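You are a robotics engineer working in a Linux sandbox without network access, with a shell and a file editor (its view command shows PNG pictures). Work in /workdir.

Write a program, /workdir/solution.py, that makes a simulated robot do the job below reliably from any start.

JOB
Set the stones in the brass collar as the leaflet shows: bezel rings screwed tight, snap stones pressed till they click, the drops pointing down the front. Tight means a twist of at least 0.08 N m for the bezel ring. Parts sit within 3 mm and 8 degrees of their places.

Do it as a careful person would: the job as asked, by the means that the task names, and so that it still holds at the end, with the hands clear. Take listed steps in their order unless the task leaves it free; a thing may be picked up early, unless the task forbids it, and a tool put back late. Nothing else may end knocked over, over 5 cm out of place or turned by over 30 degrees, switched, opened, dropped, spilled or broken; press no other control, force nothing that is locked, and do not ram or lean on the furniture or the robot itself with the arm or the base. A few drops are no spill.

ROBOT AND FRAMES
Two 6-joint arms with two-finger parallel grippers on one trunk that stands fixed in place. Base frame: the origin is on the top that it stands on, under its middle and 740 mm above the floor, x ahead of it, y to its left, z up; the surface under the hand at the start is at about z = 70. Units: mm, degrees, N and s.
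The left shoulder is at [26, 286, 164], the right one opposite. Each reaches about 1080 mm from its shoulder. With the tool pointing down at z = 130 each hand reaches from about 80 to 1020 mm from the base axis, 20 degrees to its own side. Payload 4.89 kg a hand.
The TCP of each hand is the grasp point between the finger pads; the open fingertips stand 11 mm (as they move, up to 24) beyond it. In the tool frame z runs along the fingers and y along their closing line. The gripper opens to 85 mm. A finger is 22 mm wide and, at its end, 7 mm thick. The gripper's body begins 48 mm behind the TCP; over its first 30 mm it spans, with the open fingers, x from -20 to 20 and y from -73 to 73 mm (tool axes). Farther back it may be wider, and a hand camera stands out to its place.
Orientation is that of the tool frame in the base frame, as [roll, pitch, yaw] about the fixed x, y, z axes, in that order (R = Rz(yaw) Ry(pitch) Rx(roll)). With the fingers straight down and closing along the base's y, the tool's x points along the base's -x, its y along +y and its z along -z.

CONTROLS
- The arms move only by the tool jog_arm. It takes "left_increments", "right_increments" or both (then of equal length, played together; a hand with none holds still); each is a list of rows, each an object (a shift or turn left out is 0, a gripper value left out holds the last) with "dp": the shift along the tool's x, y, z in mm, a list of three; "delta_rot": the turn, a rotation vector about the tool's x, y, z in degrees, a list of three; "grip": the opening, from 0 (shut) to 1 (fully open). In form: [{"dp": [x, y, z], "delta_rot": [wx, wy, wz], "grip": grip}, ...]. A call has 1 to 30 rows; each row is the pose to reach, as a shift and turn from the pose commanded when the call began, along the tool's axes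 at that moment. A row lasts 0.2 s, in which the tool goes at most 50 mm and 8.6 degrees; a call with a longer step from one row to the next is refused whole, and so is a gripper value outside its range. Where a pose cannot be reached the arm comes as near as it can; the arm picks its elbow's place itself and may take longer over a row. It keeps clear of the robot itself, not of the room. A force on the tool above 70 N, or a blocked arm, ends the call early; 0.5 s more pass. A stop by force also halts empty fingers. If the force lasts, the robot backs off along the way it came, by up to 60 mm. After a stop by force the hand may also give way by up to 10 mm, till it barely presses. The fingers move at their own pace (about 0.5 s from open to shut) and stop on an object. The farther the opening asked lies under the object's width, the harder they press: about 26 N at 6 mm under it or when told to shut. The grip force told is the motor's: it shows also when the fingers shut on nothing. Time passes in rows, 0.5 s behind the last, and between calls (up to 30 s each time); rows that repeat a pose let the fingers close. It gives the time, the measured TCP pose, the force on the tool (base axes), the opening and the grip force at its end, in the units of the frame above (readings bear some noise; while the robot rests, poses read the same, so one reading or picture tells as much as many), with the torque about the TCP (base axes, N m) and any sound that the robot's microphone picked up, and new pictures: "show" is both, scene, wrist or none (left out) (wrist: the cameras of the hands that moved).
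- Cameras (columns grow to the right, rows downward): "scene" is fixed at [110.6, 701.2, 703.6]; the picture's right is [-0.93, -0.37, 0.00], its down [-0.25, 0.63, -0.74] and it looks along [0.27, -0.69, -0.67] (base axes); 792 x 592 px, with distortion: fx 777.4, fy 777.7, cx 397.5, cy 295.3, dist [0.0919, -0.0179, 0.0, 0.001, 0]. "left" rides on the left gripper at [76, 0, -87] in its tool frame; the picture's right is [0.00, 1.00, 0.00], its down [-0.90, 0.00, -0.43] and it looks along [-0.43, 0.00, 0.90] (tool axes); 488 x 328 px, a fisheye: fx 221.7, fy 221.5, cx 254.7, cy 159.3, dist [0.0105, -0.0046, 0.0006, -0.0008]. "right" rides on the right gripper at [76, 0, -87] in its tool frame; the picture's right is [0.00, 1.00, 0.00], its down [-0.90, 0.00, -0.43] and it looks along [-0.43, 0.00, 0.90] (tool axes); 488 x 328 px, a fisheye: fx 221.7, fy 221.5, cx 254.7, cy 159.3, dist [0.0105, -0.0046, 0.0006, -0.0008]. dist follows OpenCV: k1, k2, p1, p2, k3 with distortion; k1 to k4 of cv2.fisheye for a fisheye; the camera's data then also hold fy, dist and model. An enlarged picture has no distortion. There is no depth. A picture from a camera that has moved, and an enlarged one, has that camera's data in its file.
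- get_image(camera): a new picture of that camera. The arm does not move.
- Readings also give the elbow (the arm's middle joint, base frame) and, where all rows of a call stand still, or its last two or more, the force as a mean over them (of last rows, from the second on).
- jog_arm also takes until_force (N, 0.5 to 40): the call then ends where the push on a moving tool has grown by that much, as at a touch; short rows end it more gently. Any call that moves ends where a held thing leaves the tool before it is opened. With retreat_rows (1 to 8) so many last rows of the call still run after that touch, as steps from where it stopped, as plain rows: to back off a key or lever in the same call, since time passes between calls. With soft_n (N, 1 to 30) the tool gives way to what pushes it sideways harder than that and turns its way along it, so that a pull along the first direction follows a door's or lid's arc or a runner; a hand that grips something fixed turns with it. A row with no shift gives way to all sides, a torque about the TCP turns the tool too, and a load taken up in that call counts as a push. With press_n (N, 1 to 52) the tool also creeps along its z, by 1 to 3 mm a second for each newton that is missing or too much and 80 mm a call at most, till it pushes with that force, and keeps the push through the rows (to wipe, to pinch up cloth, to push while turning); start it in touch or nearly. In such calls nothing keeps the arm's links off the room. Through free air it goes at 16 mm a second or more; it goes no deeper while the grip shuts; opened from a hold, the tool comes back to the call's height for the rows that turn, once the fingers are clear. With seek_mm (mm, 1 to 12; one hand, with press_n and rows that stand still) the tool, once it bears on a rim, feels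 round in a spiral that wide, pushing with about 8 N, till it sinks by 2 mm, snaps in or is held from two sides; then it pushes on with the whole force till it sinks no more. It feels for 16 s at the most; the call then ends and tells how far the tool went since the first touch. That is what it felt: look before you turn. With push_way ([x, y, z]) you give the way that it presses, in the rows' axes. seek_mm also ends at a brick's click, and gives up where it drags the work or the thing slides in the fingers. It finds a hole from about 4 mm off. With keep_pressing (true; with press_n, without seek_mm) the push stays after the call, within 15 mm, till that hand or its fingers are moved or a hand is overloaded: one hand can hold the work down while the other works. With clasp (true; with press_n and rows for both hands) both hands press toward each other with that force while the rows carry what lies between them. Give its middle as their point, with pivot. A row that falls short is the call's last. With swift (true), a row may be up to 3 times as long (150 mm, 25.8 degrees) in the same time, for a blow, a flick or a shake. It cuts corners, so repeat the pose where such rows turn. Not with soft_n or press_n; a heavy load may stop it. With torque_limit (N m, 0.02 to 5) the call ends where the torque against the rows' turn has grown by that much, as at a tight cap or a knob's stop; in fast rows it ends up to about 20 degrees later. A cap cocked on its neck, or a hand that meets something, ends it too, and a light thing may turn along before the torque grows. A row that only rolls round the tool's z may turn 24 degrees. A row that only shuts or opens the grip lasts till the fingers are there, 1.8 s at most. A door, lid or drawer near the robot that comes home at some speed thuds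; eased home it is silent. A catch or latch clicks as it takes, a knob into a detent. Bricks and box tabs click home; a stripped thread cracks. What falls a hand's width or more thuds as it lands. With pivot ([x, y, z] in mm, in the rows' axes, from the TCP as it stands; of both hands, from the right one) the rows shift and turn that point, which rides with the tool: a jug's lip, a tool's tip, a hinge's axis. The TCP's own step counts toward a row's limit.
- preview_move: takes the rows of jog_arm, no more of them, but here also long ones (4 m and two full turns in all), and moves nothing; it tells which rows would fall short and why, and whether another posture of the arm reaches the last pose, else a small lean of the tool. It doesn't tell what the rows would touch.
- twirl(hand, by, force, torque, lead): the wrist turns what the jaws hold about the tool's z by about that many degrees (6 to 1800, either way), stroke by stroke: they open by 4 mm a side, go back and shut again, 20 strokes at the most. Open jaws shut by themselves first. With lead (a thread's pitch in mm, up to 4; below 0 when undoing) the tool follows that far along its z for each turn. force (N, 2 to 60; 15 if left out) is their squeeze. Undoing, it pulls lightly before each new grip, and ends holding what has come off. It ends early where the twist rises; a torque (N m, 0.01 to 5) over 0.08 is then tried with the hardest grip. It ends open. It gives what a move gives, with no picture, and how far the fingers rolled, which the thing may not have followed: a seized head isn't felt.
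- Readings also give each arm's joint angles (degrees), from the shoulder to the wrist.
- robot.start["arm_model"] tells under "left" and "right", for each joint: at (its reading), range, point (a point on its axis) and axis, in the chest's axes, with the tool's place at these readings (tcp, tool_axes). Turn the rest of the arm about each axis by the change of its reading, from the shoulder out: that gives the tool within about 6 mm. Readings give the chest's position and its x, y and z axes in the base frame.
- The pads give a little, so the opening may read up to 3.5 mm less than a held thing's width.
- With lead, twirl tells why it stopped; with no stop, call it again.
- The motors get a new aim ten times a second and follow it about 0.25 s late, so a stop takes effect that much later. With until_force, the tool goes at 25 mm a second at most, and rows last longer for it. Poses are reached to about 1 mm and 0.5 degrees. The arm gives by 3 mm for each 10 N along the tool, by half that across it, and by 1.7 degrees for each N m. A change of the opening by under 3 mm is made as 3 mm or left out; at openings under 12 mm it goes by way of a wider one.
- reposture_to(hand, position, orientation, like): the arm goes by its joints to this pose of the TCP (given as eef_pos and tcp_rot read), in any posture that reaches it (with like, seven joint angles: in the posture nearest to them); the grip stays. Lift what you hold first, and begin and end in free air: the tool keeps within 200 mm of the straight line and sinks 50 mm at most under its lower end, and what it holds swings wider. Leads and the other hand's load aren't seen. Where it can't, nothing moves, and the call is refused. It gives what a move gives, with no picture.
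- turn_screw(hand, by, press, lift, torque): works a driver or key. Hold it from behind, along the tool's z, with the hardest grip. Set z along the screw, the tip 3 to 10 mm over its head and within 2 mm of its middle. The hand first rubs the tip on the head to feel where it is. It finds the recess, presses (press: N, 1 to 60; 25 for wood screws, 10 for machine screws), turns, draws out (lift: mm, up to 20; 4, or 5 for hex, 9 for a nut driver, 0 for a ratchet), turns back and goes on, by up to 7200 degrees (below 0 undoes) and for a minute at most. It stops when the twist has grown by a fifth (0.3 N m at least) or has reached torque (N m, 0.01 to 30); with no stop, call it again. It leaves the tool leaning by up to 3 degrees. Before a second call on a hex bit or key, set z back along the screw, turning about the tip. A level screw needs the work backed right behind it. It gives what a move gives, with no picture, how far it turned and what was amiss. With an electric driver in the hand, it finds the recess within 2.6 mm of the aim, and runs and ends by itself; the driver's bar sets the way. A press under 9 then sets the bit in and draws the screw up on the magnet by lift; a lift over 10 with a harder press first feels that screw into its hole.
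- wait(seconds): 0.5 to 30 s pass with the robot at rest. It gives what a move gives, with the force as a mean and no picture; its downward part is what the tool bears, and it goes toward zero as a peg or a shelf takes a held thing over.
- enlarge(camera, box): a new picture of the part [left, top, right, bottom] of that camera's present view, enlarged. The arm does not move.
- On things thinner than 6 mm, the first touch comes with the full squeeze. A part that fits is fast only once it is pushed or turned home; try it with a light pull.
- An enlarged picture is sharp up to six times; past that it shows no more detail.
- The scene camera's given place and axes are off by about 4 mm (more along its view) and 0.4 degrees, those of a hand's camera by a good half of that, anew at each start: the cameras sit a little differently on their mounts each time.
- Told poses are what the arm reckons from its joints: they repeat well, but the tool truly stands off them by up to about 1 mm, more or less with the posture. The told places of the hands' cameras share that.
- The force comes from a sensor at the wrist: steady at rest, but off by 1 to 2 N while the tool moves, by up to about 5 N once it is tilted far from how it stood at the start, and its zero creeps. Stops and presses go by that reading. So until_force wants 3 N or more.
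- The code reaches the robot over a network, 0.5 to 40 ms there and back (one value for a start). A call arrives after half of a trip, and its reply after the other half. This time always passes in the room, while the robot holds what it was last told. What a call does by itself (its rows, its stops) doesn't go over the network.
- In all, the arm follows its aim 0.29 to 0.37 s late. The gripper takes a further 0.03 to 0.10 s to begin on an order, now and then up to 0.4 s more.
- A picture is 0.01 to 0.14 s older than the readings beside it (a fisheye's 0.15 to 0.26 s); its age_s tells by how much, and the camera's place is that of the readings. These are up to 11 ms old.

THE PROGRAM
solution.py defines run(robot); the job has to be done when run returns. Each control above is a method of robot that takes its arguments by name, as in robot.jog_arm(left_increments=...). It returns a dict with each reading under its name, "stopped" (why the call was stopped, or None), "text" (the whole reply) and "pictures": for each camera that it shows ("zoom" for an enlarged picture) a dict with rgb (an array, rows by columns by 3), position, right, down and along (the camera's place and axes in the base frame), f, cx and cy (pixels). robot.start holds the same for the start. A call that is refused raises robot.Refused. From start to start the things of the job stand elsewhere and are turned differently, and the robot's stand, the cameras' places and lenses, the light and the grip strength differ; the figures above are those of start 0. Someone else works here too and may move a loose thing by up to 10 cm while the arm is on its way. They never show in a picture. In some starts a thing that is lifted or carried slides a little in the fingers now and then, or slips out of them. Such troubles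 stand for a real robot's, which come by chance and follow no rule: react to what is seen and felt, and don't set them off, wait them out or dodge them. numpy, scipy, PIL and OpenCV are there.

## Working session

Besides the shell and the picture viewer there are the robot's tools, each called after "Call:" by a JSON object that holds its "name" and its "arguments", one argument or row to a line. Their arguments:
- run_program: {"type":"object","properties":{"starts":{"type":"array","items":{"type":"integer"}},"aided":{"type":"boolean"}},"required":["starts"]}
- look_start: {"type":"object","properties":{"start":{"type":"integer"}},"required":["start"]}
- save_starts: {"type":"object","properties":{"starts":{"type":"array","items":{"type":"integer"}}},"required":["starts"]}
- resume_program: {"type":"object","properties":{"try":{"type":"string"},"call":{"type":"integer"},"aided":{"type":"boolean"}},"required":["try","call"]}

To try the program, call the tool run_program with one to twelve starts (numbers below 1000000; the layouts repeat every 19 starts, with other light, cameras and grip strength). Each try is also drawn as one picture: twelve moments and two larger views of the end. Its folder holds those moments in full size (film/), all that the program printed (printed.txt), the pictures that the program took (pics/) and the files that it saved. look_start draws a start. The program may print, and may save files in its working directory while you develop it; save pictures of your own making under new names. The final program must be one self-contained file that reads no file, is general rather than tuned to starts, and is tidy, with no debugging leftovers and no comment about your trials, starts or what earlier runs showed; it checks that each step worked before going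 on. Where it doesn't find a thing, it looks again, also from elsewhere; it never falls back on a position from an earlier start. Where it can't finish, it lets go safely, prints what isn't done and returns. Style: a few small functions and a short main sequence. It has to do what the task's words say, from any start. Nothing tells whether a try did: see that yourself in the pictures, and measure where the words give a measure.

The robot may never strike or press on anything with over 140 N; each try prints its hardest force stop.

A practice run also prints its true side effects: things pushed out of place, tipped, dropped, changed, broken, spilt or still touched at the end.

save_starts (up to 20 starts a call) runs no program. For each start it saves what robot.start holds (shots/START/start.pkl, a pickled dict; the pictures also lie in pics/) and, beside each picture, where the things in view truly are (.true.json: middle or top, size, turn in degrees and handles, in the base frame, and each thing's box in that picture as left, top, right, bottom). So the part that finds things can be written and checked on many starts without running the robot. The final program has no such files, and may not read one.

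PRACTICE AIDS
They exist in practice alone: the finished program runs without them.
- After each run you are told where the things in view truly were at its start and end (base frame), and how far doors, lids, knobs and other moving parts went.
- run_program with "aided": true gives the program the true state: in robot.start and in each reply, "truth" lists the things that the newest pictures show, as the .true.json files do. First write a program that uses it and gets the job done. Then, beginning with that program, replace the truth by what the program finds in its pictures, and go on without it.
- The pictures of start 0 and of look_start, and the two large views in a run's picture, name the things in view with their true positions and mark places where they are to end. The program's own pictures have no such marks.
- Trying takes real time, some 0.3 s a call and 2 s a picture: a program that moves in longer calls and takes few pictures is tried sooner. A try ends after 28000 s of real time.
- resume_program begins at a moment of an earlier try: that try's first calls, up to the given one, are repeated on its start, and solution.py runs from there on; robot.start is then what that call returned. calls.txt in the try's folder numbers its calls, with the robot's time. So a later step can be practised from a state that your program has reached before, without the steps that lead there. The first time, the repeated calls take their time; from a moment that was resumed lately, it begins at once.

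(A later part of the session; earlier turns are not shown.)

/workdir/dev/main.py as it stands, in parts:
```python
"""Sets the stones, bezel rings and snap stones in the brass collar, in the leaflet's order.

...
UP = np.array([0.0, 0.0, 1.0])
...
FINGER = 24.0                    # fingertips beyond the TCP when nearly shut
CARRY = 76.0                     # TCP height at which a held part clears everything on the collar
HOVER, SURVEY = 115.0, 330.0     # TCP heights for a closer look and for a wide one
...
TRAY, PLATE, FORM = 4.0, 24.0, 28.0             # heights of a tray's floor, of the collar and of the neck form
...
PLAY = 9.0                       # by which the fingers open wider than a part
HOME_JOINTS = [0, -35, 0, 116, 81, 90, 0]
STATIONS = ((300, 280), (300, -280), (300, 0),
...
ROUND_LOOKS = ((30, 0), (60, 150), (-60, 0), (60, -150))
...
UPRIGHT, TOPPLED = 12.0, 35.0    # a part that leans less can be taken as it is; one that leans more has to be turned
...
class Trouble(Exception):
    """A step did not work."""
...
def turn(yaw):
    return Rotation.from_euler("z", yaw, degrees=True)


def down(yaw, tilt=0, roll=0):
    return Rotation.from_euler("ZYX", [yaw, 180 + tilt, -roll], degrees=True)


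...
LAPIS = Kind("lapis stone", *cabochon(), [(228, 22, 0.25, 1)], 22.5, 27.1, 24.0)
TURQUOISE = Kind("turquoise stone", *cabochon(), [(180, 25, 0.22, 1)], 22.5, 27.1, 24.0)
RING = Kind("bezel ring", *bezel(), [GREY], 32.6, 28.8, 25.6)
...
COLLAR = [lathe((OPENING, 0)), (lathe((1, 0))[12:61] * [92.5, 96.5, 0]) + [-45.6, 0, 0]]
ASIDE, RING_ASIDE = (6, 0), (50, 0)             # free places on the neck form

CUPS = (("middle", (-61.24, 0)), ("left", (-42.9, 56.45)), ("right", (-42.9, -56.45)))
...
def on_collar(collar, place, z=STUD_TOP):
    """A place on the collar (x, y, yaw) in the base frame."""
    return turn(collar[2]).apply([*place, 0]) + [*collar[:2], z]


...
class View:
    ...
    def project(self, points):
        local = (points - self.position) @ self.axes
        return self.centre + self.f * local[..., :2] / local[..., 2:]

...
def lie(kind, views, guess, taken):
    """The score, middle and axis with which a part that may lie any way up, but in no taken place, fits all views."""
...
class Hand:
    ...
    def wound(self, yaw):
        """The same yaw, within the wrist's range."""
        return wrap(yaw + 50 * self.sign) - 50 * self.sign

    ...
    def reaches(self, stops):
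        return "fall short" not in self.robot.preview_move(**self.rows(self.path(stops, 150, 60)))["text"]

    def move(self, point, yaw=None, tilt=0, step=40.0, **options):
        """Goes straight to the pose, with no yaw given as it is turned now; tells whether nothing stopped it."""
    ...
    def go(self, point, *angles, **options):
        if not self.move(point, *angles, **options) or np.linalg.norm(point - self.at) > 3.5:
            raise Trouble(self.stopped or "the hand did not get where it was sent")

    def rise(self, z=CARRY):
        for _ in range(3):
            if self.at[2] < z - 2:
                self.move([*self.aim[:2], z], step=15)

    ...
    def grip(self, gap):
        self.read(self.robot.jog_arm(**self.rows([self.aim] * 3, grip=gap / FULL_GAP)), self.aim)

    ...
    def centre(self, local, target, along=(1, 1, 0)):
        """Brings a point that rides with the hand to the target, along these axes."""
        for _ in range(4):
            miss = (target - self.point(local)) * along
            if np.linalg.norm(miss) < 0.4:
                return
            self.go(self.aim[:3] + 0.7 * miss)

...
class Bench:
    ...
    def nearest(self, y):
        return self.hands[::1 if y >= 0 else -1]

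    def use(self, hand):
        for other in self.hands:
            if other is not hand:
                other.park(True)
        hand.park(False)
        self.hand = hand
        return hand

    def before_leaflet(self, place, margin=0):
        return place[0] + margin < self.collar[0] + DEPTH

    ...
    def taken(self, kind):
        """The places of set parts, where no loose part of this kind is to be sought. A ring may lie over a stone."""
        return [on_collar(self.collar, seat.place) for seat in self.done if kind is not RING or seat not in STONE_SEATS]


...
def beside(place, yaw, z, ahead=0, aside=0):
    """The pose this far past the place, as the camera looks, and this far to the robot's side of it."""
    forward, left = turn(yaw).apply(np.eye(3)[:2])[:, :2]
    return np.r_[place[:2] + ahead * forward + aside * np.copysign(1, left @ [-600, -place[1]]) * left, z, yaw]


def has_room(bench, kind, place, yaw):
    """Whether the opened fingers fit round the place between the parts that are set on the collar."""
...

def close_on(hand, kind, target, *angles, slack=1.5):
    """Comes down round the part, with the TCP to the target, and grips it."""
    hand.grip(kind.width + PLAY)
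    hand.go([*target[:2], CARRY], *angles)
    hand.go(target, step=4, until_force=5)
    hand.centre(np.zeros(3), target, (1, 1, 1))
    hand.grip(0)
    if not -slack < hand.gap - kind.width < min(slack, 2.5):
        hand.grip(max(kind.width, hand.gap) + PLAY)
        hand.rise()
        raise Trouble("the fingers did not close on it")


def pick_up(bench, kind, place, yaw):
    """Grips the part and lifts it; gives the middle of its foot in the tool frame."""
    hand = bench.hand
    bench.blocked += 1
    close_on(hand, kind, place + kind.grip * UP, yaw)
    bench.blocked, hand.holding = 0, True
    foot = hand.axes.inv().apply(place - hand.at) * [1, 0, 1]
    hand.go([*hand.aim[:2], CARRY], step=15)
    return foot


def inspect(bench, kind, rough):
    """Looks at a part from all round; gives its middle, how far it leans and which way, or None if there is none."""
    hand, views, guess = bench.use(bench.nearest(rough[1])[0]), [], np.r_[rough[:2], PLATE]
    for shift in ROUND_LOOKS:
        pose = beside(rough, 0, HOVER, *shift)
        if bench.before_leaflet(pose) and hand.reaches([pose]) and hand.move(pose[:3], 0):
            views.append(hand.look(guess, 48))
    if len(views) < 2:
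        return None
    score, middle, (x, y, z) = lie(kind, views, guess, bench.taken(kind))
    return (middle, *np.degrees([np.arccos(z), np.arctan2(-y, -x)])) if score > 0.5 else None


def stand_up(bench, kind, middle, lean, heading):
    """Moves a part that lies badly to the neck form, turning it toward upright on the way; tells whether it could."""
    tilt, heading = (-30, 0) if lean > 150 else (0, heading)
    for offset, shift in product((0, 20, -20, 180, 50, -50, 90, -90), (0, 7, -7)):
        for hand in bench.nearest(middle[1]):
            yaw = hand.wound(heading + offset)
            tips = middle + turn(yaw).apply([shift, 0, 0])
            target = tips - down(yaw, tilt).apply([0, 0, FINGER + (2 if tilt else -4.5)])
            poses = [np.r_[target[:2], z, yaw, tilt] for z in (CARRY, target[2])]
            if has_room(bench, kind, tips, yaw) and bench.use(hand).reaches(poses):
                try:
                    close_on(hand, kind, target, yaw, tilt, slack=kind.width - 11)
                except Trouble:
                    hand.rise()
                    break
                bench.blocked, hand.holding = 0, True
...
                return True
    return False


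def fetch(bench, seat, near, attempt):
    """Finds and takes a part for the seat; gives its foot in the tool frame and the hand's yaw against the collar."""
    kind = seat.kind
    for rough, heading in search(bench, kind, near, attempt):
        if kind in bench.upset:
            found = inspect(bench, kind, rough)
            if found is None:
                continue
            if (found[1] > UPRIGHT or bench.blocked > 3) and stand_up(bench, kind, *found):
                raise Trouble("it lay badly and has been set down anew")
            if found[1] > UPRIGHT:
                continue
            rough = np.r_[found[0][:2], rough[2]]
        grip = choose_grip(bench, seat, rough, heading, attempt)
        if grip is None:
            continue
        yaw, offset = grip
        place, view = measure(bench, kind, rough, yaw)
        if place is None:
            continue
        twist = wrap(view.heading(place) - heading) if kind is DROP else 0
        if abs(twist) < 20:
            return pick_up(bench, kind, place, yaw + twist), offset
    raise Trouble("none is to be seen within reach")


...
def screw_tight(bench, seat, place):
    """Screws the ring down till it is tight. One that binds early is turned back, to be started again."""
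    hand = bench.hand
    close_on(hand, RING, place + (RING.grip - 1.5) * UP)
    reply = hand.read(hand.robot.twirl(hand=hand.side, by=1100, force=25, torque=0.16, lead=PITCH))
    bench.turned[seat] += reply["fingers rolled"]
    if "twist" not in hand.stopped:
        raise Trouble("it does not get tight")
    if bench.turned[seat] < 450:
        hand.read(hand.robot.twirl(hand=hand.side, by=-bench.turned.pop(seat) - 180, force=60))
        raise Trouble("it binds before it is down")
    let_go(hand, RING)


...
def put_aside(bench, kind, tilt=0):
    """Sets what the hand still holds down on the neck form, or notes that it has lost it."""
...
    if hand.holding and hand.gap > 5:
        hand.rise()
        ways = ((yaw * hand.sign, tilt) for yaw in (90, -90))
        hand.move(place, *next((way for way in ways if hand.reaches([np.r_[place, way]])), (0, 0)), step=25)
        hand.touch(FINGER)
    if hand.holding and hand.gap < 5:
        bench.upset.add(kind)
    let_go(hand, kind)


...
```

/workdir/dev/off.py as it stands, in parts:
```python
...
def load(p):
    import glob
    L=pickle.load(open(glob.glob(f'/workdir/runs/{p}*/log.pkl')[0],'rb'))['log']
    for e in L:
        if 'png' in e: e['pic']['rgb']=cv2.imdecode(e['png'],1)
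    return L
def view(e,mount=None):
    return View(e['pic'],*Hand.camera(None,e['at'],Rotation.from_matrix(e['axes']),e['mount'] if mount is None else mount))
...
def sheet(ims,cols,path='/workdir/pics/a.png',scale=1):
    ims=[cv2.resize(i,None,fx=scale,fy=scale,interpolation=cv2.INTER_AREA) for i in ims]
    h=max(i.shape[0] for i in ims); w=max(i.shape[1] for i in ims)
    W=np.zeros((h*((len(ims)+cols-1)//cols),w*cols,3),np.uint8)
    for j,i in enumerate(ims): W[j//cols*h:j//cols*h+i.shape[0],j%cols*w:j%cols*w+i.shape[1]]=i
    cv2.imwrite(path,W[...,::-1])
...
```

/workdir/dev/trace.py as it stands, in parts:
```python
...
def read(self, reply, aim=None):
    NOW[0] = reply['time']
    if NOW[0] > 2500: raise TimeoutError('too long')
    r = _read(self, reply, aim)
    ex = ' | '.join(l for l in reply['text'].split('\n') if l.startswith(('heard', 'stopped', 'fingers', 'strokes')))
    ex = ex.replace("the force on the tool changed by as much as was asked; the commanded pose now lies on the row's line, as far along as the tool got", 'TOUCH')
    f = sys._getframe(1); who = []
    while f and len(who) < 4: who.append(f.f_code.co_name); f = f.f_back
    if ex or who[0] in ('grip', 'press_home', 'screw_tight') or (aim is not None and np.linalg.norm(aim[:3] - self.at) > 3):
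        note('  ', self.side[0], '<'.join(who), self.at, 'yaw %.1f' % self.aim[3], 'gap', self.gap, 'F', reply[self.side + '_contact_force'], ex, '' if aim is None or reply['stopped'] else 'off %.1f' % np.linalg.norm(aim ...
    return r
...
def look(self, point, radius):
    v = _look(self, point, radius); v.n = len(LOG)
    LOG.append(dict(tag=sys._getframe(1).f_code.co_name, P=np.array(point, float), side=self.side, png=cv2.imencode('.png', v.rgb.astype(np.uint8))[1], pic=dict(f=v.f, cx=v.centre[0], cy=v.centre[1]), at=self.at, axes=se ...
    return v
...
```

```bash
cd /workdir && for r in 191 192 193 194 195 196; do echo "== $r"; grep -E " lie |TRUTH|PRINT" runs/035_start$r/trace.txt | sed -e 's/array//g' -e 's/ snap stone//g' -e 's/, \[[0-9, ]*\], /,/' | awk '/ lie /{l=$0;next} /TRUTH/{sub(/^ *[0-9.]+ +TRUTH/,""); print l " T" $0;next}{print}' | sed -e 's/(\[[-0-9., ]*\]), .tilt/tilt/' | cut -c1-200 | head -22; done
```

```text
== 191
 148.5 PRINT left pink drop: DROPPED at [ 235.32 -135.34   72.97] tilt 0
 178.5 lie ('pink drop','votes 0.99', ([ 243., -143.,   30.]), tilt 1') T [ 244. -148.    4.] [('pink drop', [240.0, -144.0, 28.0], 0)]
 211.5 PRINT left pink drop: stopped in row 9 (right hand): the force on the tool changed by as much as was asked; the commanded pose now lies on the row's line, as far along as the tool got
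 233.3 lie ('pink drop','votes 0.98', ([ 243., -143.,   30.]), tilt 2') T [ 244. -138.    4.] [('pink drop', [240.0, -144.0, 28.0], 0)]
 267.0 PRINT left pink drop: stopped in row 9 (right hand): the force on the tool changed by as much as was asked; the commanded pose now lies on the row's line, as far along as the tool got
 289.0 lie ('pink drop','votes 0.95', ([ 243.5, -143. ,   29.5]), tilt 5') T [ 244. -138.    4.] [('pink drop', [240.0, -144.0, 28.0], 0)]
 332.9 PRINT left pink drop: it points the wrong way in the fingers
 387.4 lie ('pink drop','votes 0.74', ([316. , -51. ,  35.5]), tilt 1') T [322. -56.   4.] [('pink drop', [318.0, -54.0, 34.0], 0)]
 491.9 lie ('pink drop','votes 0.46', ([300., -15.,  29.]), tilt 86') T [318.   3.   4.] []
 532.3 lie ('pink drop','votes 0.52', ([ 242. , -241.5,   16.5]), tilt 74') T [ 244. -244.    4.] [('pink drop', [241.0, -244.0, 10.0], 0)]
1007.6 lie ('pink drop','votes 0.92', ([ 247., -253.,   12.]), tilt 2') T [ 246. -254.    4.] [('pink drop', [244.0, -254.0, 10.0], 0)]
1178.7 PRINT right red stone: DROPPED at [ 265.79 -311.93   78.43] tilt 30
1204.6 lie ('red stone','votes 0.91', ([ 269. , -372.5,   10.5]), tilt 153') T [ 270. -372.    4.] [('red', [270.0, -373.0, 11.0], 155)]
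1785.6 PRINT right red stone: none is to be seen within reach
1824.3 lie ('red stone','votes 1.16', ([ 304.5, -372. ,   10. ]), tilt 168') T [ 307. -375.    4.] [('red', [306.0, -372.0, 10.0], 171)]
2458.2 lie ('red stone','votes 0.46', ([ 240. , -354.5,   29.5]), tilt 103') T [ 216. -374.    4.] []
2476.1 lie ('red stone','votes 0.43', ([ 228., -231.,   26.]), tilt 108') T [ 217. -220.    4.] []
2498.1 lie ('red stone','votes 0.32', ([ 273. , -230.5,    7. ]), tilt 128') T [ 249. -217.    4.] []
2520.5 PRINT Traceback (most recent call last):
== 192
 230.9 PRINT right pink drop: DROPPED at [ 207.55 -212.71   80.92] tilt 0
 257.9 lie ('pink drop','votes 0.96', ([ 180.5, -201.5,    5.5]), tilt 156') T [ 181. -203.    4.] [('pink drop', [178.0, -205.0, 5.0], 162)]
 642.7 PRINT right pink drop: it lay badly and has been set down anew
 677.1 lie ('pink drop','votes 0.50', ([289. , -55.5,  20.5]), tilt 78') T [298. -71.   4.] [('pink drop', [294.0, -69.0, 35.0], 90)]
 720.5 lie ('pink drop','votes 0.51', ([262. ,  13.5,  35.5]), tilt 79') T [268.  22.   4.] []
1179.9 PRINT right pink drop: none is to be seen within reach
1222.9 lie ('pink drop','votes 0.52', ([288.5, -53.5,  20.5]), tilt 83') T [298. -71.   4.] [('pink drop', [294.0, -69.0, 35.0], 90)]
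1650.6 PRINT right pink drop: none is to be seen within reach
1695.5 lie ('pink drop','votes 0.48', ([289.5, -56. ,  20. ]), tilt 76') T [300. -69.   4.] [('pink drop', [296.0, -68.0, 35.0], 90)]
1768.5 PRINT right pink drop: none is to be seen within reach
1807.4 lie ('pink drop','votes 0.49', ([289. , -56. ,  20.5]), tilt 84') T [300. -69.   4.] [('pink drop', [296.0, -68.0, 35.0], 90)]
1874.3 PRINT right pink drop: none is to be seen within reach
1919.0 lie ('pink drop','votes 0.50', ([289., -56.,  20.]), tilt 84') T [300. -69.   4.] [('pink drop', [296.0, -68.0, 35.0], 90)]
1986.8 PRINT right pink drop: none is to be seen within reach
2024.7 lie ('pink drop','votes 0.47', ([288.5, -55.5,  21. ]), tilt 85') T [300. -69.   4.] [('pink drop', [296.0, -68.0, 35.0], 90)]
2064.9 lie ('pink drop','votes 0.49', ([397. , -75.5,  23.5]), tilt 130') T [401. -80.   4.] []
2126.9 PRINT right pink drop: none is to be seen within reach
2130.5 PRINT Stopped: giving up on the right pink drop
2134.9 PRINT Not done: right pink drop
2134.9 PRINT Not done: left red stone
2134.9 PRINT Not done: right red stone
2134.9 PRINT Not done: left pearl
== 193
 223.8 PRINT right pink drop: DROPPED at [ 201.16 -332.45   75.93] tilt 0
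 T [ 202. -336.    4.] [('pink drop', [204.0, -338.0, 10.0], 0)]
 T [ 202. -336.    4.] [('pink drop', [204.0, -338.0, 10.0], 0)]
 T [ 202. -336.    4.] [('pink drop', [204.0, -338.0, 10.0], 0)]
 309.1 PRINT right pink drop: none is to be seen within reach
 T [ 202. -336.    4.] [('pink drop', [204.0, -338.0, 10.0], 0)]
 T [ 202. -336.    4.] [('pink drop', [204.0, -338.0, 10.0], 0)]
 T [ 202. -336.    4.] [('pink drop', [204.0, -338.0, 10.0], 0)]
 391.6 PRINT right pink drop: none is to be seen within reach
 T [ 202. -336.    4.] [('pink drop', [204.0, -338.0, 10.0], 0)]
 441.2 lie ('pink drop','votes 0.53', ([397.5, -73.5,  22. ]), tilt 120') T [406. -84.   4.] []
 681.8 lie ('pink drop','votes 0.58', ([272. ,   7.5,  28.5]), tilt 47') T [253.  23.   4.] []
1024.9 lie ('pink drop','votes 0.54', ([253. , -46. ,  27.5]), tilt 37') T [262. -48.   4.] []
1409.9 lie ('pink drop','votes 0.48', ([ 357. , -104.5,   26.5]), tilt 73') T [ 343. -121.    4.] []
1443.9 lie ('pink drop','votes 0.58', ([ 270.5, -103. ,   28. ]), tilt 36') T [ 284. -112.    4.] []
1775.3 lie ('pink drop','votes 0.52', ([270.5,   2.5,  27.5]), tilt 36') T [282. -13.   4.] []
1775.3 lie ('pink drop','votes 0.52', ([270.5,   2.5,  27.5]), tilt 36') T [ 202. -336.    4.] [('pink drop', [204.0, -338.0, 10.0], 0)]
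1775.3 lie ('pink drop','votes 0.52', ([270.5,   2.5,  27.5]), tilt 36') T [ 202. -336.    4.] [('pink drop', [204.0, -338.0, 10.0], 0)]
2185.4 PRINT right pink drop: none is to be seen within reach
2215.1 lie ('pink drop','votes 0.56', ([269.5,  11. ,  27.5]), tilt 29') T [254.  22.   4.] []
2447.0 lie ('pink drop','votes 0.50', ([298.5, -84. ,  31. ]), tilt 90') T [ 313. -103.    4.] []
2478.4 lie ('pink drop','votes 0.28', ([346. , -79.5,  20. ]), tilt 50') T [330. -64.   4.] []
== 194
 149.0 PRINT left pink drop: DROPPED at [ 285.03 -220.51   83.96] tilt 50
 169.1 lie ('pink drop','votes 0.88', ([ 284., -324.,   11.]), tilt 4') T [ 284. -324.    4.] [('pink drop', [280.0, -322.0, 10.0], 0)]
 283.4 lie ('pink drop','votes 0.74', ([ 341.5, -239. ,    9. ]), tilt 89') T [ 341. -243.    4.] [('pink drop', [343.0, -242.0, 7.0], 90)]
 531.8 PRINT right pink drop: it lay badly and has been set down anew
 575.1 lie ('pink drop','votes 0.79', ([311.5, -31. ,  33. ]), tilt 166') T [316. -26.   4.] [('pink drop', [309.0, -29.0, 33.0], 162)]
 621.3 PRINT right pink drop: it lay badly and has been set down anew
 663.6 lie ('pink drop','votes 0.71', ([336., -31.,  37.]), tilt 91') T [339. -37.   4.] [('pink drop', [340.0, -31.0, 35.0], 90)]
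 714.5 PRINT right pink drop: it lay badly and has been set down anew
 758.8 lie ('pink drop','votes 0.69', ([315.5, -35. ,  35.5]), tilt 1') T [320. -36.   4.] [('pink drop', [319.0, -32.0, 34.0], 0)]
 873.8 PRINT left red stone: DROPPED at [324.42 -66.46  81.9 ] tilt 0
 913.0 lie ('red stone','votes 0.86', ([367.5, -55. ,  35. ]), tilt 2') T [376. -58.   4.] [('red', [367.0, -55.0, 34.0], 0)]
1021.2 lie ('red stone','votes 0.39', ([399.5, -73. ,  24.5]), tilt 124') T [413. -85.   4.] []
1079.9 lie ('red stone','votes 1.25', ([ 266.5, -371. ,   11.5]), tilt 1') T [ 266. -372.    4.] [('red', [267.0, -371.0, 10.0], 0)]
1215.3 PRINT left pearl: DROPPED at [338.49 -52.87  82.47] tilt 30
1254.1 lie ('pearl','votes 0.47', ([ 232. , -127.5,   22. ]), tilt 147') T [ 232. -128.    4.] []
1295.9 lie ('pearl','votes 0.38', ([237.5,  21. ,  35. ]), tilt 109') T [232.  24.   4.] []
1330.1 lie ('pearl','votes 0.55', ([275.5, 196. ,  14. ]), tilt 30') T [302. 178.   4.] []
1626.4 lie ('pearl','votes 0.54', ([277. , 198. ,  13.5]), tilt 29') T [278. 200.   4.] [('bezel ring', [281.0, 197.0, 11.0], 0)]
2087.2 lie ('pearl','votes 0.74', ([300.5, -53. ,  34. ]), tilt 145') T [307. -56.   4.] [('pearl', [301.0, -53.0, 34.0], 145)]
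2130.7 PRINT left pearl: it lay badly and has been set down anew
2171.9 lie ('pearl','votes 0.44', ([ 304., -140.,    9.]), tilt 28') T [ 320. -154.    4.] []
2204.3 lie ('pearl','votes 0.47', ([ 232. , -127. ,   22.5]), tilt 144') T [ 238. -132.    4.] []
== 195
 146.2 PRINT left pink drop: DROPPED at [223.01  58.13  75.61] tilt 0
 167.1 lie ('pink drop','votes 0.78', ([222.5,  55.5,  31.5]), tilt 2') T [222.  58.   4.] [('pink drop', [222.0, 52.0, 30.0], 0)]
 209.6 PRINT left pink drop: the hand did not get where it was sent
 241.8 lie ('pink drop','votes 0.69', ([315.5,  49. ,  35.5]), tilt 3') T [320.  52.   4.] [('pink drop', [317.0, 46.0, 34.0], 0)]
 341.5 lie ('pink drop','votes 0.89', ([ 177. , -159.5,   11. ]), tilt 2') T [ 176. -160.    4.] [('pink drop', [173.0, -159.0, 10.0], 0)]
 498.0 PRINT right red stone: DROPPED at [ 227.54 -141.19   75.15] tilt 0
 525.1 lie ('red stone','votes 0.58', ([ 217.5, -180. ,   15. ]), tilt 73') T [ 218. -182.    4.] [('red', [219.0, -182.0, 10.0], 0)]
 900.1 lie ('red stone','votes 1.27', ([ 241. , -166. ,   11.5]), tilt 3') T [ 242. -166.    4.] [('red', [241.0, -166.0, 10.0], 0)]
1015.1 PRINT left pearl: DROPPED at [305.45   1.75  72.41] tilt 0
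1054.3 lie ('pearl','votes 1.14', ([ 269.5, -215. ,   11.5]), tilt 3') T [ 270. -216.    4.] [('pearl', [270.0, -215.0, 10.0], 0)]
1159.0 lie ('pearl','votes 0.38', ([309.5, 146.5,  26. ]), tilt 72') T [320. 154.   4.] []
1192.8 lie ('pearl','votes 0.48', ([297.5, 229.5,   9. ]), tilt 83') T [296. 222.   4.] []
1236.3 lie ('pearl','votes 0.40', ([300.5, -41.5,  12.5]), tilt 75') T [314. -52.   4.] []
1266.5 lie ('pearl','votes 0.40', ([ 150.5, -143. ,    6.5]), tilt 106') T [ 175. -161.    4.] []
1296.2 lie ('pearl','votes 0.32', ([ 285. , -187.5,   47.5]), tilt 140') T [ 260. -179.    4.] []
1333.1 lie ('pearl','votes 0.47', ([300.5,  -4.5,  32.5]), tilt 109') T [302. -11.   4.] [('red', [300.0, -25.0, 30.0], 0), ('pearl', [301.0, -10.0, 31.0], 90)]
1367.2 lie ('pearl','votes 0.41', ([ 320., -145.,    5.]), tilt 146') T [ 312. -152.    4.] []
1402.4 lie ('pearl','votes 0.42', ([ 160.5, -109.5,    4.5]), tilt 106') T [ 174. -118.    4.] []
1434.5 lie ('pearl','votes 0.36', ([ 264.5, -123.5,   10. ]), tilt 85') T [ 280. -143.    4.] []
1465.8 lie ('pearl','votes 0.37', ([ 233. , -115.5,    7.5]), tilt 91') T [ 246. -135.    4.] []
1507.9 lie ('pearl','votes 0.61', ([421.5, 286.5,  14.5]), tilt 33') T [422. 288.   4.] [('bezel ring', [418.0, 290.0, 11.0], 0)]
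1833.0 lie ('pearl','votes 0.67', ([404. , 341. ,  17.5]), tilt 33') T [404. 340.   4.] [('bezel ring', [401.0, 342.0, 11.0], 0)]
== 196
 207.4 PRINT right pink drop: DROPPED at [ 188.43 -109.3    83.87] tilt 30
 244.8 lie ('pink drop','votes 0.64', ([146. , -95.5,   8.5]), tilt 90') T [140. -96.   4.] [('pink drop', [144.0, -98.0, 9.0], 90)]
 475.6 PRINT right pink drop: it lay badly and has been set down anew
 507.5 lie ('pink drop','votes 0.73', ([333.5,  23. ,  34. ]), tilt 159') T [343.  23.   4.] [('pink drop', [336.0, 18.0, 33.0], 162)]
 868.7 lie ('pink drop','votes 0.49', ([396. ,  78.5,  25.5]), tilt 122') T [411.  84.   4.] []
 868.7 lie ('pink drop','votes 0.49', ([396. ,  78.5,  25.5]), tilt 122') T [ 114. -290.    4.] []
 868.7 lie ('pink drop','votes 0.49', ([396. ,  78.5,  25.5]), tilt 122') T [ 129. -335.    4.] []
 923.6 lie ('pink drop','votes 0.13', ([ 295.5, -435. ,    9.5]), tilt 123') T [ 304. -436.    4.] []
 993.6 PRINT right pink drop: none is to be seen within reach
 923.6 lie ('pink drop','votes 0.13', ([ 295.5, -435. ,    9.5]), tilt 123') T [ 111. -288.    4.] []
1021.1 lie ('pink drop','votes 0.13', ([ 296. , -436.5,   16. ]), tilt 102') T [ 306. -437.    4.] []
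1021.1 lie ('pink drop','votes 0.13', ([ 296. , -436.5,   16. ]), tilt 102') T [ 133. -335.    4.] []
1051.9 lie ('pink drop','votes 0.22', ([ 244. , -373.5,   47. ]), tilt 157') T [ 244. -393.    4.] []
1072.2 lie ('pink drop','votes 0.14', ([ 261. , -434.5,    8. ]), tilt 78') T [ 243. -444.    4.] []
1097.8 lie ('pink drop','votes 0.12', ([ 245. , -481. ,    7.5]), tilt 100') T [ 246. -480.    4.] []
1097.8 lie ('pink drop','votes 0.12', ([ 245. , -481. ,    7.5]), tilt 100') T [ 199. -418.    4.] []
1145.5 lie ('pink drop','votes 0.75', ([374. ,  19.5,  34. ]), tilt 156') T [386.  20.   4.] [('pink drop', [378.0, 16.0, 33.0], 162)]
1530.9 lie ('pink drop','votes 0.36', ([ 142.5, -111. ,    8.5]), tilt 91') T [ 151. -107.    4.] []
1575.2 lie ('pink drop','votes 0.54', ([272.5, 106. ,  28.5]), tilt 45') T [258. 119.   4.] []
1937.8 lie ('pink drop','votes 0.26', ([342.5,  18. ,  42. ]), tilt 85') T [336.  30.   4.] []
1966.9 lie ('pink drop','votes 0.48', ([289.5,  53. ,  30. ]), tilt 104') T [304.  69.   4.] []
1999.2 lie ('pink drop','votes 0.54', ([252.5,  54.5,  27.5]), tilt 26') T [240.  46.   4.] []
```

```bash
cd /workdir && show(){ awk -v a=$2 -v b=$3 '$1>a && $1<b' runs/035_start$1/trace.txt | grep -E "stand_up" | awk '{ if ($0 ~ /TOUCH/ || ($0 ~ /grip<close_on/ && prev !~ /^$/)) print; prev=$0}' | sed -e 's/<close_on<stand_up<fetch//' -e 's/move<go<close_on<stand_up/down/' -e 's/stopped in row [0-9]* ([a-z]* hand)://' | awk '{s=$0; sub(/.*\[ *[-0-9.]+ +[-0-9.]+ +/,"",s); if (s+0<70) print}' | cut -c1-130 | head -$4; }; echo 191 red 155deg at 269,-372.5,10.5; show 191 1204 1790 24; echo 192 drop 156deg at 180,-201,5.5; show 192 257 643 16; echo 196 drop 159deg at 333,23,34; show 196 507 870 20
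```

```text
191 red 155deg at 269,-372.5,10.5
1329.2    l grip [ 256.4 -367.6   30.4] yaw -19.9 gap 0.0 F [0.2, 0.3, 5.2]  off 4.4
1332.0    l grip [ 256.4 -367.6   30.5] yaw -19.9 gap 26.1 F [0.2, 0.6, 0.3]  off 0.1
1371.3    l grip [ 263.4 -370.6   32. ] yaw -19.7 gap 0.0 F [0.4, 0.8, -0.5]  off 1.5
1373.8    l grip [ 263.3 -370.6   32.1] yaw -19.7 gap 26.1 F [0.5, 0.8, -0.2]  off 0.1
1408.8    l grip [ 250.  -366.    32.8] yaw -19.9 gap 0.0 F [0.1, 0.7, -0.3]  off 0.6
1410.2    l grip [ 250.  -366.    32.8] yaw -19.9 gap 26.1 F [0.1, 0.7, -0.3]  off 0.6
1440.2    l down [ 282.8 -373.4   35.3] yaw -179.8 gap 26.1 F [0.4, 0.5, 1.3]  TOUCH 
1488.6    l down [ 289.4 -372.1   35.1] yaw -180.1 gap 26.1 F [1.0, 0.4, 1.9]  TOUCH 
1563.4    l grip [ 260.1 -362.5   33.3] yaw -50.0 gap 0.0 F [0.5, 0.7, -0.3]  off 0.4
1564.8    l grip [ 260.1 -362.4   33.3] yaw -50.0 gap 26.1 F [0.5, 0.8, -0.4]  off 0.4
1596.8    l grip [ 265.6 -368.2   32.6] yaw -50.0 gap 0.0 F [0.6, 0.4, -0.4]  off 0.2
1598.3    l grip [ 265.6 -368.2   32.6] yaw -50.0 gap 26.1 F [0.5, 0.5, -0.3]  off 0.2
1630.3    l grip [ 255.8 -357.2   32.3] yaw -50.0 gap 0.0 F [0.9, 0.5, -0.5]  off 0.5
1631.7    l grip [ 255.8 -357.2   32.4] yaw -50.0 gap 26.1 F [0.7, 0.5, -0.6]  off 0.5
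1696.1    r grip [ 268.8 -359.8   33.4] yaw -90.0 gap 0.0 F [-0.1, -1.4, -1.0]  off 0.9
1697.5    r grip [ 268.7 -359.8   33.4] yaw -90.0 gap 26.1 F [-0.4, -1.3, -0.8]  off 0.9
1711.0    r grip [ 268.6 -366.5   33.5] yaw -90.3 gap 0.0 F [0.4, -1.6, -0.8]  off 0.5
1712.5    r grip [ 268.6 -366.5   33.5] yaw -90.3 gap 26.1 F [0.4, -1.7, -1.1]  off 0.5
1726.0    r grip [ 269.5 -352.3   33.4] yaw -89.6 gap 0.0 F [0.1, -1.4, -1.0]  off 0.8
1727.4    r grip [ 269.5 -352.3   33.3] yaw -89.6 gap 26.1 F [0.1, -1.2, -1.0]  off 0.8
192 drop 156deg at 180,-201,5.5
 291.9    l down [ 167.1 -202.1   34.9] yaw -0.1 gap 26.7 F [-0.6, 0.2, 0.8]  TOUCH 
 320.4    l down [ 175.1 -201.3   38.6] yaw 0.0 gap 26.7 F [-2.0, 0.2, 0.8]  TOUCH 
 350.4    l down [ 160.4 -201.8   34.8] yaw 0.1 gap 26.7 F [0.0, 0.2, 1.6]  TOUCH 
 377.3    l down [ 168.  -206.1   34.8] yaw 20.1 gap 26.7 F [-1.2, -0.8, 0.6]  TOUCH 
 404.2    l down [ 174.9 -203.7   34.9] yaw 20.0 gap 26.7 F [-0.6, -0.1, 0.7]  TOUCH 
 431.1    l down [ 162.4 -208.5   34.9] yaw 19.9 gap 27.1 F [-0.4, -1.1, 0.4]  TOUCH 
 456.6    l down [ 167.9 -197.2   37.9] yaw -20.0 gap 26.7 F [-1.1, 0.5, 1.0]  TOUCH 
 485.8    l down [ 175.3 -199.3   42.3] yaw -19.7 gap 26.7 F [-1.5, 0.5, 0.9]  TOUCH 
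 513.2    r grip [ 161.8 -194.5   28.3] yaw -19.8 gap 0.0 F [-0.1, 2.4, 0.3]  off 0.6
 514.7    r grip [ 161.8 -194.5   28.3] yaw -19.8 gap 26.1 F [-0.2, 2.4, 0.4]  off 0.6
 536.6    l down [ 193.8 -201.6   46. ] yaw -180.1 gap 26.7 F [-0.2, -0.8, 1.8]  TOUCH 
 564.4    r down [ 185.8 -201.4   35.3] yaw 179.7 gap 26.1 F [-0.5, -1.2, 0.7]  TOUCH 
 570.9    r down [ 200.9 -201.2   46.3] yaw 180.2 gap 26.1 F [-0.2, -2.1, 1.9]  TOUCH 
 594.3    l down [ 172.3 -211.6   34.7] yaw 49.9 gap 26.7 F [-0.9, -1.9, 0.5]  TOUCH 
 626.4    l grip [ 176.2 -206.4   27.4] yaw 50.0 gap 16.8 F [-0.6, -2.5, -0.3]  off 1.0
196 drop 159deg at 333,23,34
 541.2    l grip [321.1  23.4  56.5] yaw 0.0 gap 0.0 F [1.3, -0.5, 0.8]  off 0.6
 542.6    l grip [321.2  23.4  56.5] yaw 0.0 gap 25.9 F [1.4, -0.7, 0.9]  off 0.6
 553.3    l grip [326.9  22.9  57.6] yaw 0.0 gap 0.0 F [0.1, -0.9, 4.4]  off 1.3
 555.7    l grip [327.5  23.6  56.7] yaw 0.0 gap 25.9 F [1.7, -0.9, 1.7]  off 0.5
 566.5    l grip [313.2  23.8  57. ] yaw 0.0 gap 0.0 F [1.2, -0.8, 1.1]  off 0.6
 567.9    l grip [313.2  23.8  57. ] yaw 0.0 gap 25.9 F [1.4, -0.9, 1.1]  off 0.6
 579.0    l grip [320.9  18.5  56.9] yaw 20.0 gap 0.0 F [1.1, -0.5, 1.1]  off 0.8
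 580.4    l grip [320.9  18.5  56.9] yaw 20.0 gap 25.9 F [1.3, -0.5, 1.3]  off 0.8
 588.1    l grip [327.4  20.2  58.7] yaw 20.0 gap 0.0 F [0.1, -2.5, 6.4]  off 2.3
 590.9    l grip [327.4  20.2  58.5] yaw 20.0 gap 25.9 F [1.7, -0.8, 1.8]  off 0.2
 599.6    l grip [315.   16.4  56.4] yaw 20.0 gap 0.0 F [1.2, 0.0, 1.8]  off 0.4
 601.0    l grip [315.1  16.2  57.1] yaw 20.0 gap 25.9 F [0.9, 0.1, 1.6]  off 0.7
 614.5    l grip [321.7  27.5  56. ] yaw -19.9 gap 0.0 F [1.8, -0.9, 0.7]  off 0.9
 615.9    l grip [321.7  27.5  56. ] yaw -19.9 gap 25.9 F [2.0, -1.1, 0.5]  off 0.9
 623.6    l grip [327.7  25.   56.6] yaw -20.0 gap 0.0 F [1.7, -1.0, 0.7]  off 0.4
 625.0    l grip [327.7  25.   56.6] yaw -20.0 gap 25.9 F [1.8, -0.8, 0.6]  off 0.4
 635.8    l grip [314.7  29.7  56.7] yaw -20.0 gap 0.0 F [1.5, -1.8, 0.8]  off 0.1
 637.2    l grip [314.7  29.7  56.7] yaw -20.0 gap 25.9 F [1.5, -1.5, 0.7]  off 0.1
 651.7    l grip [346.2  23.   56.9] yaw -180.0 gap 0.0 F [-0.4, -0.4, 0.6]  off 0.1
 653.1    l grip [346.2  23.   56.9] yaw -180.0 gap 25.9 F [0.0, -0.6, 0.5]  off 0.1
```

```bash
cd /workdir/dev && cat > e36.py <<'E'
from off import *
ims=[]
for r,ts in ((191,(1204.6,532.3)),(192,(257.9,677.1)),(195,(525.1,1333.1))):
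    raw=pickle.load(open(f'/workdir/runs/035_start{r}/log.pkl','rb'))['log']
    for t in ts:
        g=max(e['group'] for e in raw if 'group' in e and e['t']<=t+0.1)
        es=[e for e in raw if e.get('group')==g]
        T=es[0]['truths'][-1]['centre']
        row=[]
        for e in es:
            v=view(dict(e,pic=dict(e['pic'],rgb=cv2.imdecode(e['png'],1))))
            c=v.project(np.array(T,float)); h=v.f*20/np.linalg.norm(T-v.position)
            M=np.array([[100/h,0,100-c[0]*100/h],[0,100/h,100-c[1]*100/h]])
            row.append(cv2.warpAffine(v.rgb.astype(np.uint8),M,(200,200)))
        ims+=row+[np.zeros((200,200,3),np.uint8)]*(4-len(row))
sheet(ims,8,scale=0.8)
E
python3 e36.py
```

```text
(no output)
```

View /workdir/pics/a.png

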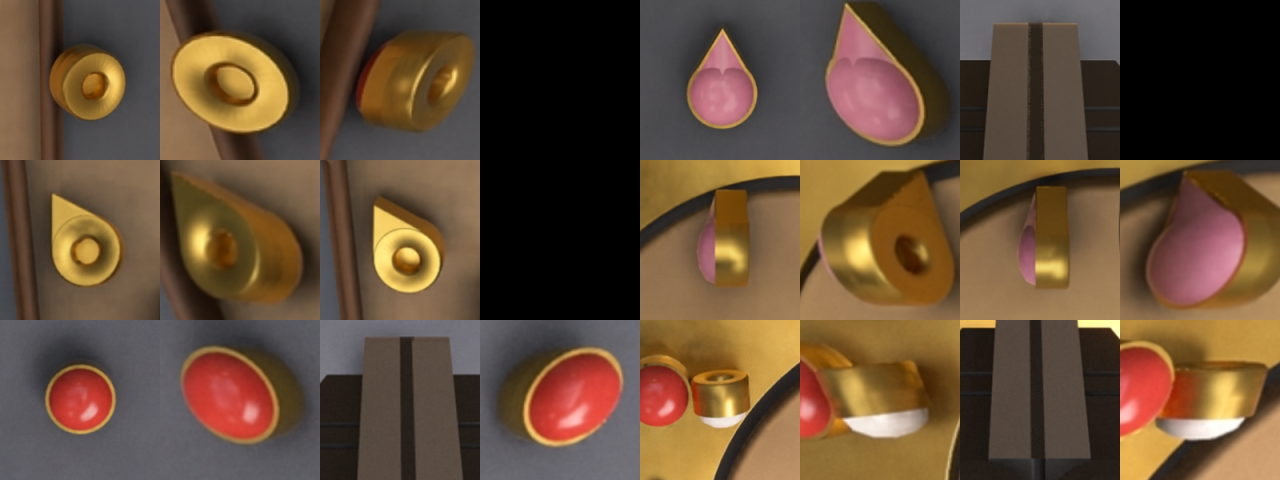

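```bash
cd /workdir/dev && python3 - <<'E'
s=open('main.py').read()
def rep(a,b):
    global s
    assert s.count(a)==1,(a,s.count(a))
    s=s.replace(a,b)
def between(a,b,new):
    global s
    i,j=s.index(a),s.index(b)
    s=s[:i]+new+s[j:]
rep('''HOME_JOINTS =''','''PINCH = 7.5                      # the opening asked for a grip: full force on any part, yet never quite shut
HOME_JOINTS =''')
rep('''ASIDE, RING_ASIDE = (6, 0), (50, 0)             # free places on the neck form
''','''ASIDE, STONE_ASIDE = (48, 0), (5, 0)            # free places on the neck form
''')
rep('''    hand, place = bench.hand, on_collar(bench.collar, RING_ASIDE if kind is RING else ASIDE, CARRY)
    if hand.holding and hand.gap > 5:
''','''    hand, place = bench.hand, on_collar(bench.collar, STONE_ASIDE if kind in (LAPIS, TURQUOISE) else ASIDE, CARRY)
    if hand.holding and hand.gap > PINCH + 2:
''')
rep("    if hand.holding and hand.gap < 5:","    if hand.holding and hand.gap <= PINCH + 2:")
between("def close_on(","def pick_up(",'''def come_round(hand, kind, target, *angles):
    """Comes down gently with the fingers open round the part, and the TCP to the target."""
    hand.grip(kind.width + PLAY)
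    hand.go([*target[:2], CARRY], *angles)
    hand.go(target, step=4, until_force=5)
    hand.centre(np.zeros(3), target, (1, 1, 1))


def squeeze(hand, kind, slack=1.5):
    """Grips the part between the fingers, and makes sure of it by their opening."""
    hand.grip(PINCH)
    if not -slack < hand.gap - kind.width < min(slack, 2.5):
        hand.grip(max(kind.width, hand.gap) + PLAY)
        hand.rise()
        raise Trouble("the fingers did not close on it")


''')
rep('''    close_on(hand, kind, place + kind.grip * UP, yaw)
''','''    come_round(hand, kind, place + kind.grip * UP, yaw)
    squeeze(hand, kind)
''')
rep('''    close_on(hand, RING, place + (RING.grip - 1.5) * UP)
''','''    come_round(hand, RING, place + (RING.grip - 1.5) * UP)
    squeeze(hand, RING)
''')
between("def inspect(","def fetch(",'''def inspect(bench, kind, rough):
    """Looks at a part from all round; gives its middle, how far it leans and which way, or None if there is none."""
    hand, views, guess = bench.use(bench.nearest(rough[1])[0]), [], np.r_[rough[:2], PLATE]
    hand.grip(60)
    for yaw, shift in product((0, -90, 90), ROUND_LOOKS):
        pose = beside(rough, yaw * hand.sign, HOVER, *shift)
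        safe = bench.before_leaflet(pose, 25 if yaw else 0)
        if len(views) < 4 and safe and hand.reaches([pose]) and hand.move(pose[:3], pose[3]):
            views.append(hand.look(guess, 48))
    if len(views) < 2:
        return None
    score, middle, (x, y, z) = lie(kind, views, guess, bench.taken(kind))
    clear = score > (0.55 if kind is RING else 0.6)
    return (middle, *np.degrees([np.arccos(z), np.arctan2(-y, -x)])) if clear else None


def stand_up(bench, kind, middle, lean, heading):
    """Moves a part that lies badly to the neck form, turning it toward upright on the way; tells whether it could."""
    tilt, heading, shifts, depth = (-30, 0, (4, -2, 8), -1.5) if lean > 150 else (0, heading, (0, 7, -7), 4.5)
    for offset, shift in np.roll([*product((0, 20, -20, 180, 50, -50, 90, -90), shifts)], -3 * bench.blocked, axis=0):
        for hand in (bench.hand, *(other for other in bench.hands if other is not bench.hand)):
            yaw = hand.wound(heading + offset)
            tips = middle + turn(yaw).apply([shift, 0, 0])
            target = tips - down(yaw, tilt).apply([0, 0, FINGER - depth])
            poses = [np.r_[target[:2], z, yaw, tilt] for z in (CARRY, target[2])]
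            if has_room(bench, kind, tips, yaw) and bench.use(hand).reaches(poses):
                try:
                    come_round(hand, kind, target, yaw, tilt)
                except Trouble:
                    hand.rise()
                    break
                bench.blocked += 1
                squeeze(hand, kind, slack=kind.width - 11)
                bench.blocked, hand.holding = 0, True
                put_aside(bench, kind, 60 if lean > TOPPLED else 0)
                return True
    return False


''')
open('main.py','w').write(s)
E
awk 'length>120{print FILENAME": "FNR": "length}' main.py; python3 -c "import main"; grep -n close_on main.py; cd ..; cat > /tmp/cfg.py <<'E'
TILTS, SEED = (0, 0, 0, 30, 50), 4
class Pick:
    def __contains__(self, i): return i in self.seats
DROP_SEATS = Pick()
_prepare = prepare
def prepare(bench):
    r = random.Random(int(bench.hand.robot.start['left_eef_pos'][0] * 10) + SEED)
    DROP_SEATS.seats = [r.randrange(6, 8), r.randrange(8, 10), r.randrange(10, 12)]
    _prepare(bench)
TRIES = 10
E
sed -i 's/NOW\[0\] > 2500/NOW[0] > 3000/' dev/trace.py
cat dev/main.py dev/trace.py dev/drop.py /tmp/cfg.py > solution.py
```

```text
(no output)
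```

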